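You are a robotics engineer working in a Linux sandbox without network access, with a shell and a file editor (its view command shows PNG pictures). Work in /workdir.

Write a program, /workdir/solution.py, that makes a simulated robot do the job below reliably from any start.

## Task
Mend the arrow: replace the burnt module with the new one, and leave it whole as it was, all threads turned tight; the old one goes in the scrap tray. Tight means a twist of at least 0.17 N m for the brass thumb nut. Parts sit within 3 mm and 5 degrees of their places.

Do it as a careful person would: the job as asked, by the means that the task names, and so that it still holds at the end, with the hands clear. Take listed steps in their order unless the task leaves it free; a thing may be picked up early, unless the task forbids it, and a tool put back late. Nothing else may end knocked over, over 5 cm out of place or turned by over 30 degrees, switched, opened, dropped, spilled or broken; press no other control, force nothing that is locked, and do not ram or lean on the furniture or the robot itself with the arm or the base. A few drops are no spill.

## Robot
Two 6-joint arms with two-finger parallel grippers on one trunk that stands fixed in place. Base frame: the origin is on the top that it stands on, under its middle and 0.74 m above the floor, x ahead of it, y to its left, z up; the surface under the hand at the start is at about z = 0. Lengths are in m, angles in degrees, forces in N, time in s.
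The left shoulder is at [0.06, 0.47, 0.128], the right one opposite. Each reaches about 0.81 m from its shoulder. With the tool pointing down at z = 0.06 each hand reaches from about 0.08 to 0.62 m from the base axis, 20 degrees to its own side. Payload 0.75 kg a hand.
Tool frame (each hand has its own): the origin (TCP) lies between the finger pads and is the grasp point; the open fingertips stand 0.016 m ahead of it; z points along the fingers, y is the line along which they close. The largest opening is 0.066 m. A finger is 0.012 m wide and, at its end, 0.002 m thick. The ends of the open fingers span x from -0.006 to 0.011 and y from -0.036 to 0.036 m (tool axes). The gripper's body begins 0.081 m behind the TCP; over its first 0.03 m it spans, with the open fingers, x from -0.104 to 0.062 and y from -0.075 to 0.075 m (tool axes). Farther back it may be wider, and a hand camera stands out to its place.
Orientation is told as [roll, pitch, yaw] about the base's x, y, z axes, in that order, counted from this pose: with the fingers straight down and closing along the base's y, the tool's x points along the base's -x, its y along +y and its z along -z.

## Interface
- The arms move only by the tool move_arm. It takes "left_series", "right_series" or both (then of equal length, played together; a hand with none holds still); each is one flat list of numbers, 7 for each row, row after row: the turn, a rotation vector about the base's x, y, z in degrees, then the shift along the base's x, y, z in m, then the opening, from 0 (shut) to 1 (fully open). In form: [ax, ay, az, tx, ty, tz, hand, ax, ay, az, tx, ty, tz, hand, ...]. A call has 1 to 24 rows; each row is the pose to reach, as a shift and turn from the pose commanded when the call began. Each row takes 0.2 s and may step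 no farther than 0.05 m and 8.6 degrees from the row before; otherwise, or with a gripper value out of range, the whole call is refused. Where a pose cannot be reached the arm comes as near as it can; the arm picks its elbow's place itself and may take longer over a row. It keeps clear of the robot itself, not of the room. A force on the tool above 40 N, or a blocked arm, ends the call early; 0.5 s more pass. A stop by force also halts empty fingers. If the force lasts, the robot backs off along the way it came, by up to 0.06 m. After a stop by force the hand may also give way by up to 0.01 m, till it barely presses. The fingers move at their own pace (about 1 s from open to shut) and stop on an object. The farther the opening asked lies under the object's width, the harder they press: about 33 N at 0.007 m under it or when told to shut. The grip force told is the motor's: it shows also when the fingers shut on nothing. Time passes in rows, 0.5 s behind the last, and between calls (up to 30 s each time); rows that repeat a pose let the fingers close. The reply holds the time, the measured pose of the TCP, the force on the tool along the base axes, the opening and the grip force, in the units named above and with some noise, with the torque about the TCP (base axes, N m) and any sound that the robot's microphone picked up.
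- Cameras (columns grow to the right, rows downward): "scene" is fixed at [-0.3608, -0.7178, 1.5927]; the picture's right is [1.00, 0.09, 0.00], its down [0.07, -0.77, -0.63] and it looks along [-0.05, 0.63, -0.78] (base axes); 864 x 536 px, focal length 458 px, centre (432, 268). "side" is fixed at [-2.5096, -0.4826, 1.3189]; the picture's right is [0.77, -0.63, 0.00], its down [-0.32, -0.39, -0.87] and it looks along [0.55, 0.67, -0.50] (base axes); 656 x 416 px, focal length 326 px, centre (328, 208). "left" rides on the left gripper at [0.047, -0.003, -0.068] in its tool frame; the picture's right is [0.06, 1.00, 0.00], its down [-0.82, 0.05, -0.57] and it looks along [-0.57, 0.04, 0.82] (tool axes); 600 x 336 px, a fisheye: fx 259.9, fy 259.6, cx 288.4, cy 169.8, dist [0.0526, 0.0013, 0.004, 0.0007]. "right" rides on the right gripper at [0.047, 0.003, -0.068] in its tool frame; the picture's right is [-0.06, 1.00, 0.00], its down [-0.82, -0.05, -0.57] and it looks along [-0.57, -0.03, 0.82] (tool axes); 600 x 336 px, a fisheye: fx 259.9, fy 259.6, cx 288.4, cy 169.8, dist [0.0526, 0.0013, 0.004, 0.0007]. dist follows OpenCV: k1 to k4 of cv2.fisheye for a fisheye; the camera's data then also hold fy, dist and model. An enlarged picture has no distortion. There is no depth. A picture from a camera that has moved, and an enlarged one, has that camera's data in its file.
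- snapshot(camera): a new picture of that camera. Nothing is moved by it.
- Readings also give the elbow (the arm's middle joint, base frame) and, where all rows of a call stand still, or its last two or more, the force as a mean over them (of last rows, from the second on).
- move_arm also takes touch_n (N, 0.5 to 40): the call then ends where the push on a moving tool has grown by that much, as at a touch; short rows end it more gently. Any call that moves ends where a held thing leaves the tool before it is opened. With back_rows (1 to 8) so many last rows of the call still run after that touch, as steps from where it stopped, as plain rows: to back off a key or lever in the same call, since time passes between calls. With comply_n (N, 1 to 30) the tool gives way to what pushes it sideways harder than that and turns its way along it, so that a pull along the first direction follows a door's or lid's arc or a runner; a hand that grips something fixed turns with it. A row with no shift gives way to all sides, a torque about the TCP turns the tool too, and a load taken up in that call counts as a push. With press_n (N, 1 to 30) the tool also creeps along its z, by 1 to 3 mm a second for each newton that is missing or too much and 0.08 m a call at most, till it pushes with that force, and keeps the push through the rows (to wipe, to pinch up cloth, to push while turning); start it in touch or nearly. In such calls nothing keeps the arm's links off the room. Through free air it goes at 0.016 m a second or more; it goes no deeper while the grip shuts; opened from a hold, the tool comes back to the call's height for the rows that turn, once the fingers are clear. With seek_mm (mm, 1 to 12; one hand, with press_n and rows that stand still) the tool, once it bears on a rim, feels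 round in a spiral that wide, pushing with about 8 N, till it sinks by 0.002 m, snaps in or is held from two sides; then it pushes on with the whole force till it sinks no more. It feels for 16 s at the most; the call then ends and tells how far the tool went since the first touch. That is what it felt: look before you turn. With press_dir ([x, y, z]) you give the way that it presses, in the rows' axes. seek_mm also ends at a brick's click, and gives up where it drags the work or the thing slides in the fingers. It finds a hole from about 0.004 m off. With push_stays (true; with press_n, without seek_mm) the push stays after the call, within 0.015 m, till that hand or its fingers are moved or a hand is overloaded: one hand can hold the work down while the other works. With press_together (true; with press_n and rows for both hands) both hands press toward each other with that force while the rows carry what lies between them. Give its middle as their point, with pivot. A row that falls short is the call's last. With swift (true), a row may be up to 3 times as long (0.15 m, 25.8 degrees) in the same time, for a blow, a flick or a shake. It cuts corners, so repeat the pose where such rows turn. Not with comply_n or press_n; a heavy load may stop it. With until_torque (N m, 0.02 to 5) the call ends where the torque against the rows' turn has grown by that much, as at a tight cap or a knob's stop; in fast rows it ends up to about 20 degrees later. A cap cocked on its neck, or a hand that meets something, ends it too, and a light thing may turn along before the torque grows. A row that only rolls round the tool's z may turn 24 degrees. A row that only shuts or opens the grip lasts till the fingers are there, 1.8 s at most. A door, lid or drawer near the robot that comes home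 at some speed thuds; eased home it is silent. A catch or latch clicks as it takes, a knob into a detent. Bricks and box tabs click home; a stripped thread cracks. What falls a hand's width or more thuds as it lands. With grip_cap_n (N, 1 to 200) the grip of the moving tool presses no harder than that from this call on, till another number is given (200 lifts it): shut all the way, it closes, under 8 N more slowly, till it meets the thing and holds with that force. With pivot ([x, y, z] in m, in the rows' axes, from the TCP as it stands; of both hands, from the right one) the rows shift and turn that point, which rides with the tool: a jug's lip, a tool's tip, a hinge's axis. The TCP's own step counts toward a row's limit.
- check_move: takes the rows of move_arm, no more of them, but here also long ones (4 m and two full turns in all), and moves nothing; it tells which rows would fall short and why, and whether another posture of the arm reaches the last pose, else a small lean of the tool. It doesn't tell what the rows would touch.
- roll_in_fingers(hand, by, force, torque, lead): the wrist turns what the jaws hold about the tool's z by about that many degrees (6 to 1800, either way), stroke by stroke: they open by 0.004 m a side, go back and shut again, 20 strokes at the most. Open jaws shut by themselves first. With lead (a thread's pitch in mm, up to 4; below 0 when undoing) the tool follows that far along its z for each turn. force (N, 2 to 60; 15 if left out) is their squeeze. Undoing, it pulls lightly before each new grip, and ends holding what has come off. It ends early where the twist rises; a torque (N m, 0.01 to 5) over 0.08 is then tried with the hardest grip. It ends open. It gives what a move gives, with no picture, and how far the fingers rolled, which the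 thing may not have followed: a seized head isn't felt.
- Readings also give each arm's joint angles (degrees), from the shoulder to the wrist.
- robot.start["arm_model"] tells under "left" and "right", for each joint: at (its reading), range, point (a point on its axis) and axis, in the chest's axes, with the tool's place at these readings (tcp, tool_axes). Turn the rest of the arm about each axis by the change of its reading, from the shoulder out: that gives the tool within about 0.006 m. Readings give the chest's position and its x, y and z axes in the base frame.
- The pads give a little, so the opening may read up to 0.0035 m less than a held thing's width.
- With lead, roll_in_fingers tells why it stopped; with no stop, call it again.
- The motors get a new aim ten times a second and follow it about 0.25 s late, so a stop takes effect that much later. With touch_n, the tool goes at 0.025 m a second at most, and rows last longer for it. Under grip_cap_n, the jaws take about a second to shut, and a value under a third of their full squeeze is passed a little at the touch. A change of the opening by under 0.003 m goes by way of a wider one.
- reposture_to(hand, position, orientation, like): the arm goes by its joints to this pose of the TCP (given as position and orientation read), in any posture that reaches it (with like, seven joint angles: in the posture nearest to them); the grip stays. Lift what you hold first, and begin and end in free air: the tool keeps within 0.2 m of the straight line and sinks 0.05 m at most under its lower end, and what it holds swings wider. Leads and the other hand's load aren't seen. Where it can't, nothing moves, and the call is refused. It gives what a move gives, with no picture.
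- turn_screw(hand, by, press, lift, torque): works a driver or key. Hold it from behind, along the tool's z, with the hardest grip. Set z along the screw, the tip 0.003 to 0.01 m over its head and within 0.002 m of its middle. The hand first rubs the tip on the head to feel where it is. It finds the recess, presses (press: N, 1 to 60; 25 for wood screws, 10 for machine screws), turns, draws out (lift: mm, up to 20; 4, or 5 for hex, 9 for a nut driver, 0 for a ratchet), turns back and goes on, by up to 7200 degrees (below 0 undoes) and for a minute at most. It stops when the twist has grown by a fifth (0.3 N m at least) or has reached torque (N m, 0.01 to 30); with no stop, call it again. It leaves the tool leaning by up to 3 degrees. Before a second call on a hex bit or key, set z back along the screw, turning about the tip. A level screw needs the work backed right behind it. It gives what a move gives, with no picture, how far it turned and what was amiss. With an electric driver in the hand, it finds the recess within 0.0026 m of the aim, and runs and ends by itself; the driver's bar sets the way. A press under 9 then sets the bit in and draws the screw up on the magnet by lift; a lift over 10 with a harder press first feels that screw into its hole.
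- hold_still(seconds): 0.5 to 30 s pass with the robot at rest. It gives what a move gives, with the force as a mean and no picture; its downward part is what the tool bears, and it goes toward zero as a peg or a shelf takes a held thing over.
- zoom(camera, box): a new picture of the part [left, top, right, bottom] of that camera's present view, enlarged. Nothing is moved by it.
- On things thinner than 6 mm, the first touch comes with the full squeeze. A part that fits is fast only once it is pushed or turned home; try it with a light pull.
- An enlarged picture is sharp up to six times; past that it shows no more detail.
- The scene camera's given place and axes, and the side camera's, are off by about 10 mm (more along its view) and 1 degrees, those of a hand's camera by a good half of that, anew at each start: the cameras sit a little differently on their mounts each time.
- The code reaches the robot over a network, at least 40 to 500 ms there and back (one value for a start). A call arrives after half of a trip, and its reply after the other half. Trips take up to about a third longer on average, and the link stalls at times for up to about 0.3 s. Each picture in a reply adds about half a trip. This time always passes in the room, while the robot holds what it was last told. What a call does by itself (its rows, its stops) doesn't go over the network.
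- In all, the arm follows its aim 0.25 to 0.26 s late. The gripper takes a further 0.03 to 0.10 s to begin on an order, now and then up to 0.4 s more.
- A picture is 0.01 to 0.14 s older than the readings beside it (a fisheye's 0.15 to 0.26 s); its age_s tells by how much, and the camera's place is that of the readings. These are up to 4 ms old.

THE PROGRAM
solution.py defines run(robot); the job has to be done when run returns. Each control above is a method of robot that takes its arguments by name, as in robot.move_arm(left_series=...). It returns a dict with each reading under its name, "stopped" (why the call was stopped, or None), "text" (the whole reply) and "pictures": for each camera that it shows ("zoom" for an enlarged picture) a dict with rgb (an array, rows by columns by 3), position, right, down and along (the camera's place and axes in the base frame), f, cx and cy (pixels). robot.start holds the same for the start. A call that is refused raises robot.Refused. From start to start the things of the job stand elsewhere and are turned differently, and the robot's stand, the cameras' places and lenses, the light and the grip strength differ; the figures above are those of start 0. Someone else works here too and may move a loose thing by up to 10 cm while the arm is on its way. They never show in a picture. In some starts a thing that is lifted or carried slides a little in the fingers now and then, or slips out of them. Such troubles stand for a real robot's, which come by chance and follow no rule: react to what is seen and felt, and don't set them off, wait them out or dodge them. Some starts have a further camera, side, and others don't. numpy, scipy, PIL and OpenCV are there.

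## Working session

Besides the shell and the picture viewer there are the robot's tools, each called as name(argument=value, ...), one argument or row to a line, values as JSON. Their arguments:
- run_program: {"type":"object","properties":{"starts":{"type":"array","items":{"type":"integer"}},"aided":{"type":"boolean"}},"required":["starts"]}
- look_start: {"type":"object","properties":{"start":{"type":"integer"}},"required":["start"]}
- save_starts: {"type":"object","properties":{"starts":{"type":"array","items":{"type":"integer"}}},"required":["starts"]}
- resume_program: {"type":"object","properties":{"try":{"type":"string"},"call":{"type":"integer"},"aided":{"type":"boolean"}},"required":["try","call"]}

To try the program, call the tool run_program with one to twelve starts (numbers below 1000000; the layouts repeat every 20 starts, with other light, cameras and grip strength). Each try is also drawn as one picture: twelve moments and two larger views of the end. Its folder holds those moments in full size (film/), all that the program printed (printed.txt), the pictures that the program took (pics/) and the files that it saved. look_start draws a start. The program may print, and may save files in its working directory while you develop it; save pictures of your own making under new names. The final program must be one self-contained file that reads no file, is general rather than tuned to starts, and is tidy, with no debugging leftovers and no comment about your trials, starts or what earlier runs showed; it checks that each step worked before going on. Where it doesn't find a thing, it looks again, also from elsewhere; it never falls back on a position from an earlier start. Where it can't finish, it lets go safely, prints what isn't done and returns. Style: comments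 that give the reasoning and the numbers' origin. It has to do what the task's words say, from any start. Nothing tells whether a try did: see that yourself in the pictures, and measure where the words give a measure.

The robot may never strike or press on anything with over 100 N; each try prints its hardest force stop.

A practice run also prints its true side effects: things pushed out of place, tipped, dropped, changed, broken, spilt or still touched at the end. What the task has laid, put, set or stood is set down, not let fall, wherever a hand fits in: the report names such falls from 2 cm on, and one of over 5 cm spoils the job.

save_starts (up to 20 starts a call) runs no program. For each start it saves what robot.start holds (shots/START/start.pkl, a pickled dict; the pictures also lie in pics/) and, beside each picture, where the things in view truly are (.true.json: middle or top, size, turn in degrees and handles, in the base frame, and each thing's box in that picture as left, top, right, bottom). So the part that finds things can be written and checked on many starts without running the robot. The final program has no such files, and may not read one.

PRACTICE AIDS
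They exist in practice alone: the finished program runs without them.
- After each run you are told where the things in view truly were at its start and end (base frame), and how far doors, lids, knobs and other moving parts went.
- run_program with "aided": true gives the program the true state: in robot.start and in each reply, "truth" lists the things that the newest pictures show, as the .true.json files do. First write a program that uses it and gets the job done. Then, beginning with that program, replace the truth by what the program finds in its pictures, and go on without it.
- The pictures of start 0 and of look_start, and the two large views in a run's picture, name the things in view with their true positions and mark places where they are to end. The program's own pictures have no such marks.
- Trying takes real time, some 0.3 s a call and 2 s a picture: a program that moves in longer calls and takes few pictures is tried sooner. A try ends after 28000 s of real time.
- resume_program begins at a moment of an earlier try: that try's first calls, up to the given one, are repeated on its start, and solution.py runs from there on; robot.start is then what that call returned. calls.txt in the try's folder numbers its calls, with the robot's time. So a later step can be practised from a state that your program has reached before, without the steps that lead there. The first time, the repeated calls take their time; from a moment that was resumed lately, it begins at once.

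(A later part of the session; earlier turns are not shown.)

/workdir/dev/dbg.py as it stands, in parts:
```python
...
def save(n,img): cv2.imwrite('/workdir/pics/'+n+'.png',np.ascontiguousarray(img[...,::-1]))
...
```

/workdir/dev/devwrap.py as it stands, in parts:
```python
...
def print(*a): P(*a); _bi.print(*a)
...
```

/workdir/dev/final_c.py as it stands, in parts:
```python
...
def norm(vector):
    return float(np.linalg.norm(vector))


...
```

```bash
cd /workdir; cmp solution.py dev/final_c.py && cmp solution.py runs/061_start2002/solution.py && echo "solution.py is the file that ran"; ls runs/061_start2003; ls runs/061_start2003/film; tail -n 3 runs/061_start2003/calls.txt; f=$(ls runs/061_start2003/pics/*.json | tail -n 1); head -c 600 $f; echo
python3 - <<'E'
import numpy as np
# board x,y,yaw | hood x,y,yaw | module x,y,yaw | nut x,y   (as reported at the end)
R={2002:((.27,.148,-105),(.25,.075,-105),(.265,.072,-105),(.227,.082)),2003:((.312,.137,-139),(.256,.088,-139),None,(.24,.107)),
2005:((.227,.178,-108),(.204,.108,-108),(.218,.102,-108),(.18,.115)),2006:((.351,.123,-86),(.356,.048,-86),(.371,.05,-86),(.331,.047)),
2009:((.185,.094,-86),(.191,.02,-86),(.206,.021,-86),(.166,.018)),2011:((.304,.124,-91),(.304,.049,-91),(.318,.049,-91),(.278,.049)),
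2012:((.19,.081,-56),(.232,.019,-56),(.244,.027,-56),(.211,.005)),2013:((.174,.105,-86),(.179,.031,-86),(.194,.031,-86),(.154,.029)),
2016:((.22,.155,-67),(.25,.086,-66),None,(.227,.076)),2018:((.129,.227,-93),(.125,.153,-93),(.14,.151,-93),(.1,.154)),
2020:((.181,.194,-134),(.13,.14,-134),None,(.111,.158)),2028:((.212,.068,-39),(.27,.021,-39),(.28,.033,-38),(.255,.001))}
for k,(b,h,m,n) in R.items():
    a=np.radians(b[2]); M=np.array([[np.cos(a),np.sin(a)],[-np.sin(a),np.cos(a)]])
    f=lambda p,s: '  -  ' if p is None else '%.1f mm'%np.linalg.norm(M@(np.array(p[:2])-b[:2])*1000-s)+(' %d deg'%abs(p[2]-b[2]) if len(p)>2 else '')
    print(k,'hood',f(h,(75,0)),'| module',f(m,(75,15)),'| nut',f(n,(75,-25)))
E
python3 - <<'E'
from PIL import Image, ImageDraw
import glob,os,numpy as np
W,H=450,252; rows=[]
for s in (2003,2016,2020):
    fs=sorted(glob.glob(f'/workdir/runs/061_start{s}/pics/*_left.png'))
    blue=[]
    for f in fs:
        a=np.array(Image.open(f).convert('RGB')).astype(int)[60:260,200:400]
        blue.append(((a[...,2]-a[...,0])>50).sum())
    last=max(i for i,b in enumerate(blue) if b>2500)
    rows.append([fs[last],fs[last+1],fs[last+2],fs[-1]])
im=Image.new('RGB',(W*4,H*3))
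for r,fs in enumerate(rows):
    for c,f in enumerate(fs):
        a=Image.open(f).convert('RGB').resize((W,H)); ImageDraw.Draw(a).text((60,5),f.split('/')[3]+' '+os.path.basename(f),fill=(255,0,255)); im.paste(a,(W*c,H*r))
im.save('/workdir/pics/check061.png')
E
```

```text
solution.py is the file that ran
calls.txt
film
film.png
pics
printed.txt
solution.py
00_0s.png
01_33s.png
02_89s.png
03_117s.png
04_161s.png
05_201s.png
06_280s.png
07_351s.png
08_436s.png
09_547s.png
10_753s.png
11_853s.png
431 847.2 s move_arm
432 847.3 s snapshot
433 852.5 s move_arm
{"position": [0.2314, 0.0398, 0.1933], "right": [-0.8803, 0.4723, -0.0442], "down": [0.337, 0.6883, 0.6425], "along": [0.3338, 0.5507, -0.765], "f": 259.9, "cx": 288.4, "cy": 169.8, "fy": 259.6, "dist": [0.0526, 0.0013, 0.004, 0.0007], "model": "fisheye", "age_s": 0.216}
2002 hood 0.8 mm 0 deg | module 0.3 mm 0 deg | nut 0.6 mm
2003 hood 0.6 mm 0 deg | module   -   | nut 1.1 mm
2005 hood 1.3 mm 0 deg | module 0.1 mm 0 deg | nut 0.6 mm
2006 hood 0.3 mm 0 deg | module 0.8 mm 0 deg | nut 0.6 mm
2009 hood 1.1 mm 0 deg | module 1.1 mm 0 deg | nut 0.9 mm
2011 hood 1.3 mm 0 deg | module 0.4 mm 0 deg | nut 0.5 mm
2012 hood 0.2 mm 0 deg | module 0.4 mm 0 deg | nut 0.3 mm
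2013 hood 0.8 mm 0 deg | module 0.3 mm 0 deg | nut 0.6 mm
2016 hood 0.7 mm 1 deg | module   -   | nut 0.7 mm
2018 hood 0.9 mm 0 deg | module 0.3 mm 0 deg | nut 0.6 mm
2020 hood 1.1 mm 0 deg | module   -   | nut 0.6 mm
2028 hood 0.3 mm 0 deg | module 0.6 mm 1 deg | nut 0.6 mm
```

View /workdir/pics/check061.png

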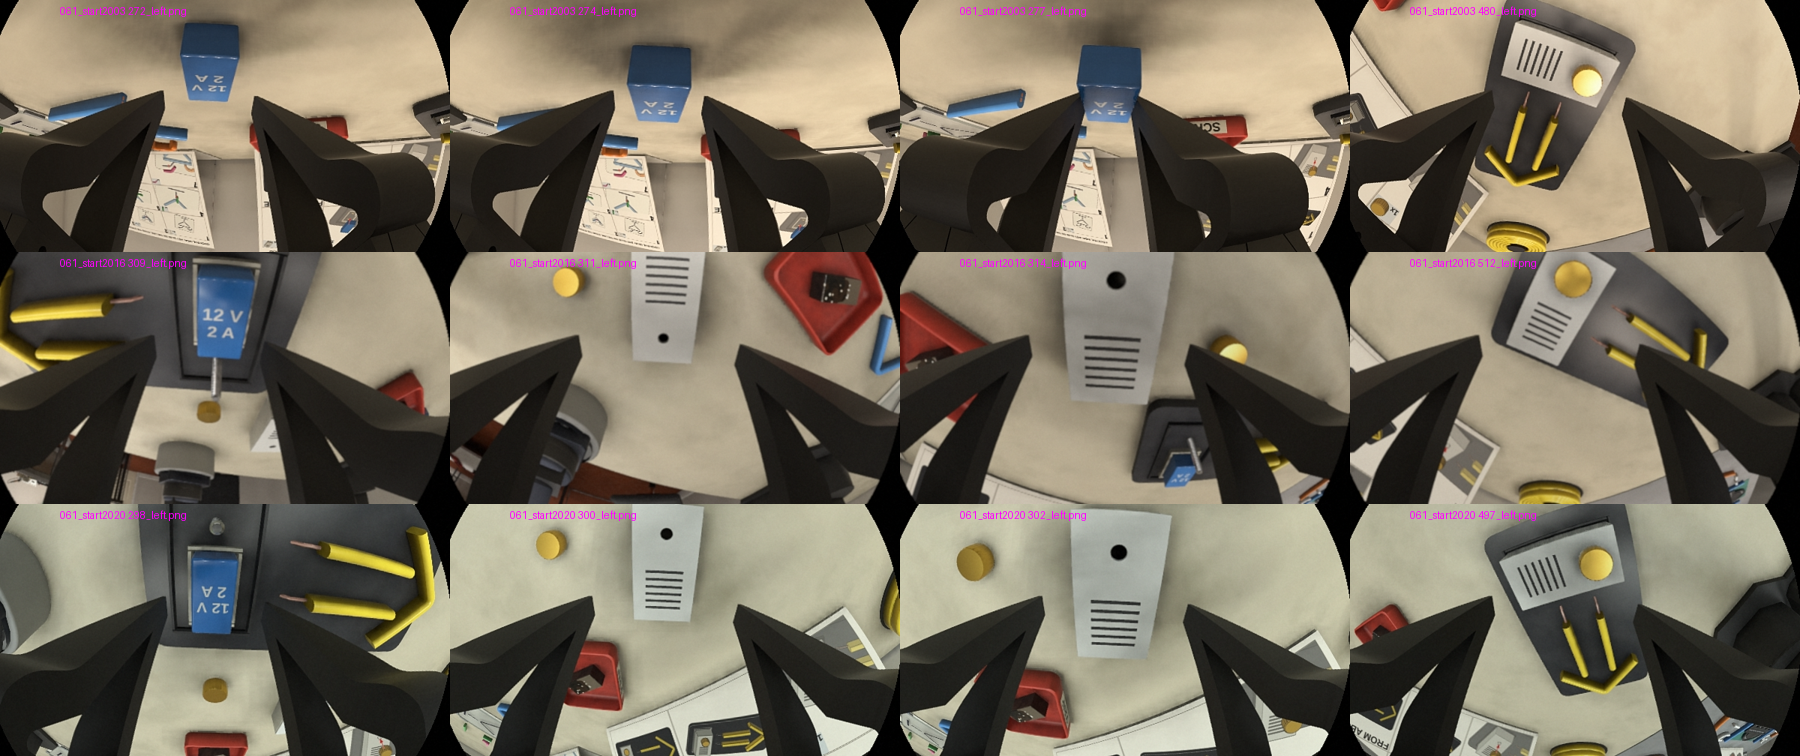

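```bash
cd /workdir; python3 - <<'E'
from PIL import Image, ImageDraw
import glob,os
fs=[f for f in sorted(glob.glob('/workdir/runs/061_start2003/pics/*_left.png')) if int(os.path.basename(f)[:3])>277][:12]
W,H=450,252; im=Image.new('RGB',(W*4,H*3))
for i,f in enumerate(fs):
    a=Image.open(f).convert('RGB').resize((W,H)); ImageDraw.Draw(a).text((60,5),os.path.basename(f),fill=(255,0,255)); im.paste(a,(W*(i%4),H*(i//4)))
im.save('/workdir/pics/check2003.png')
E
grep -ah TWIST runs/058*/trace.txt runs/060*/trace.txt | awk '{print $3}' | sort -n | sed -n '1p;$p'; cat runs/061*/printed.txt | sort | uniq -c
```

```text
0.29
0.48
     12 The arrow is mended.
      1 Trying again: the thumb nut stands on the stud's end.
```

View /workdir/pics/check2003.png

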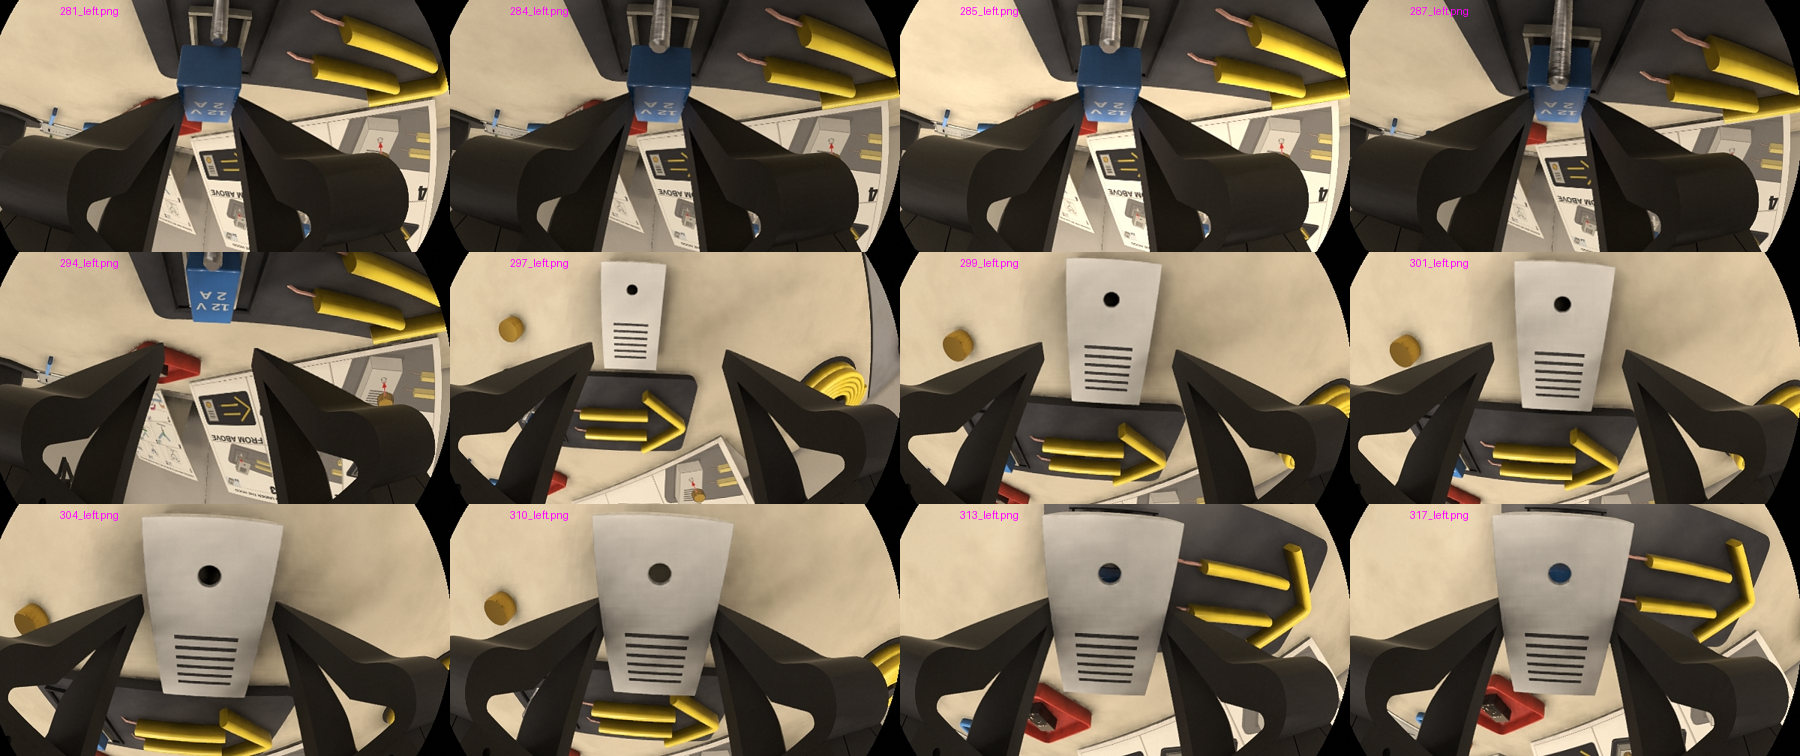

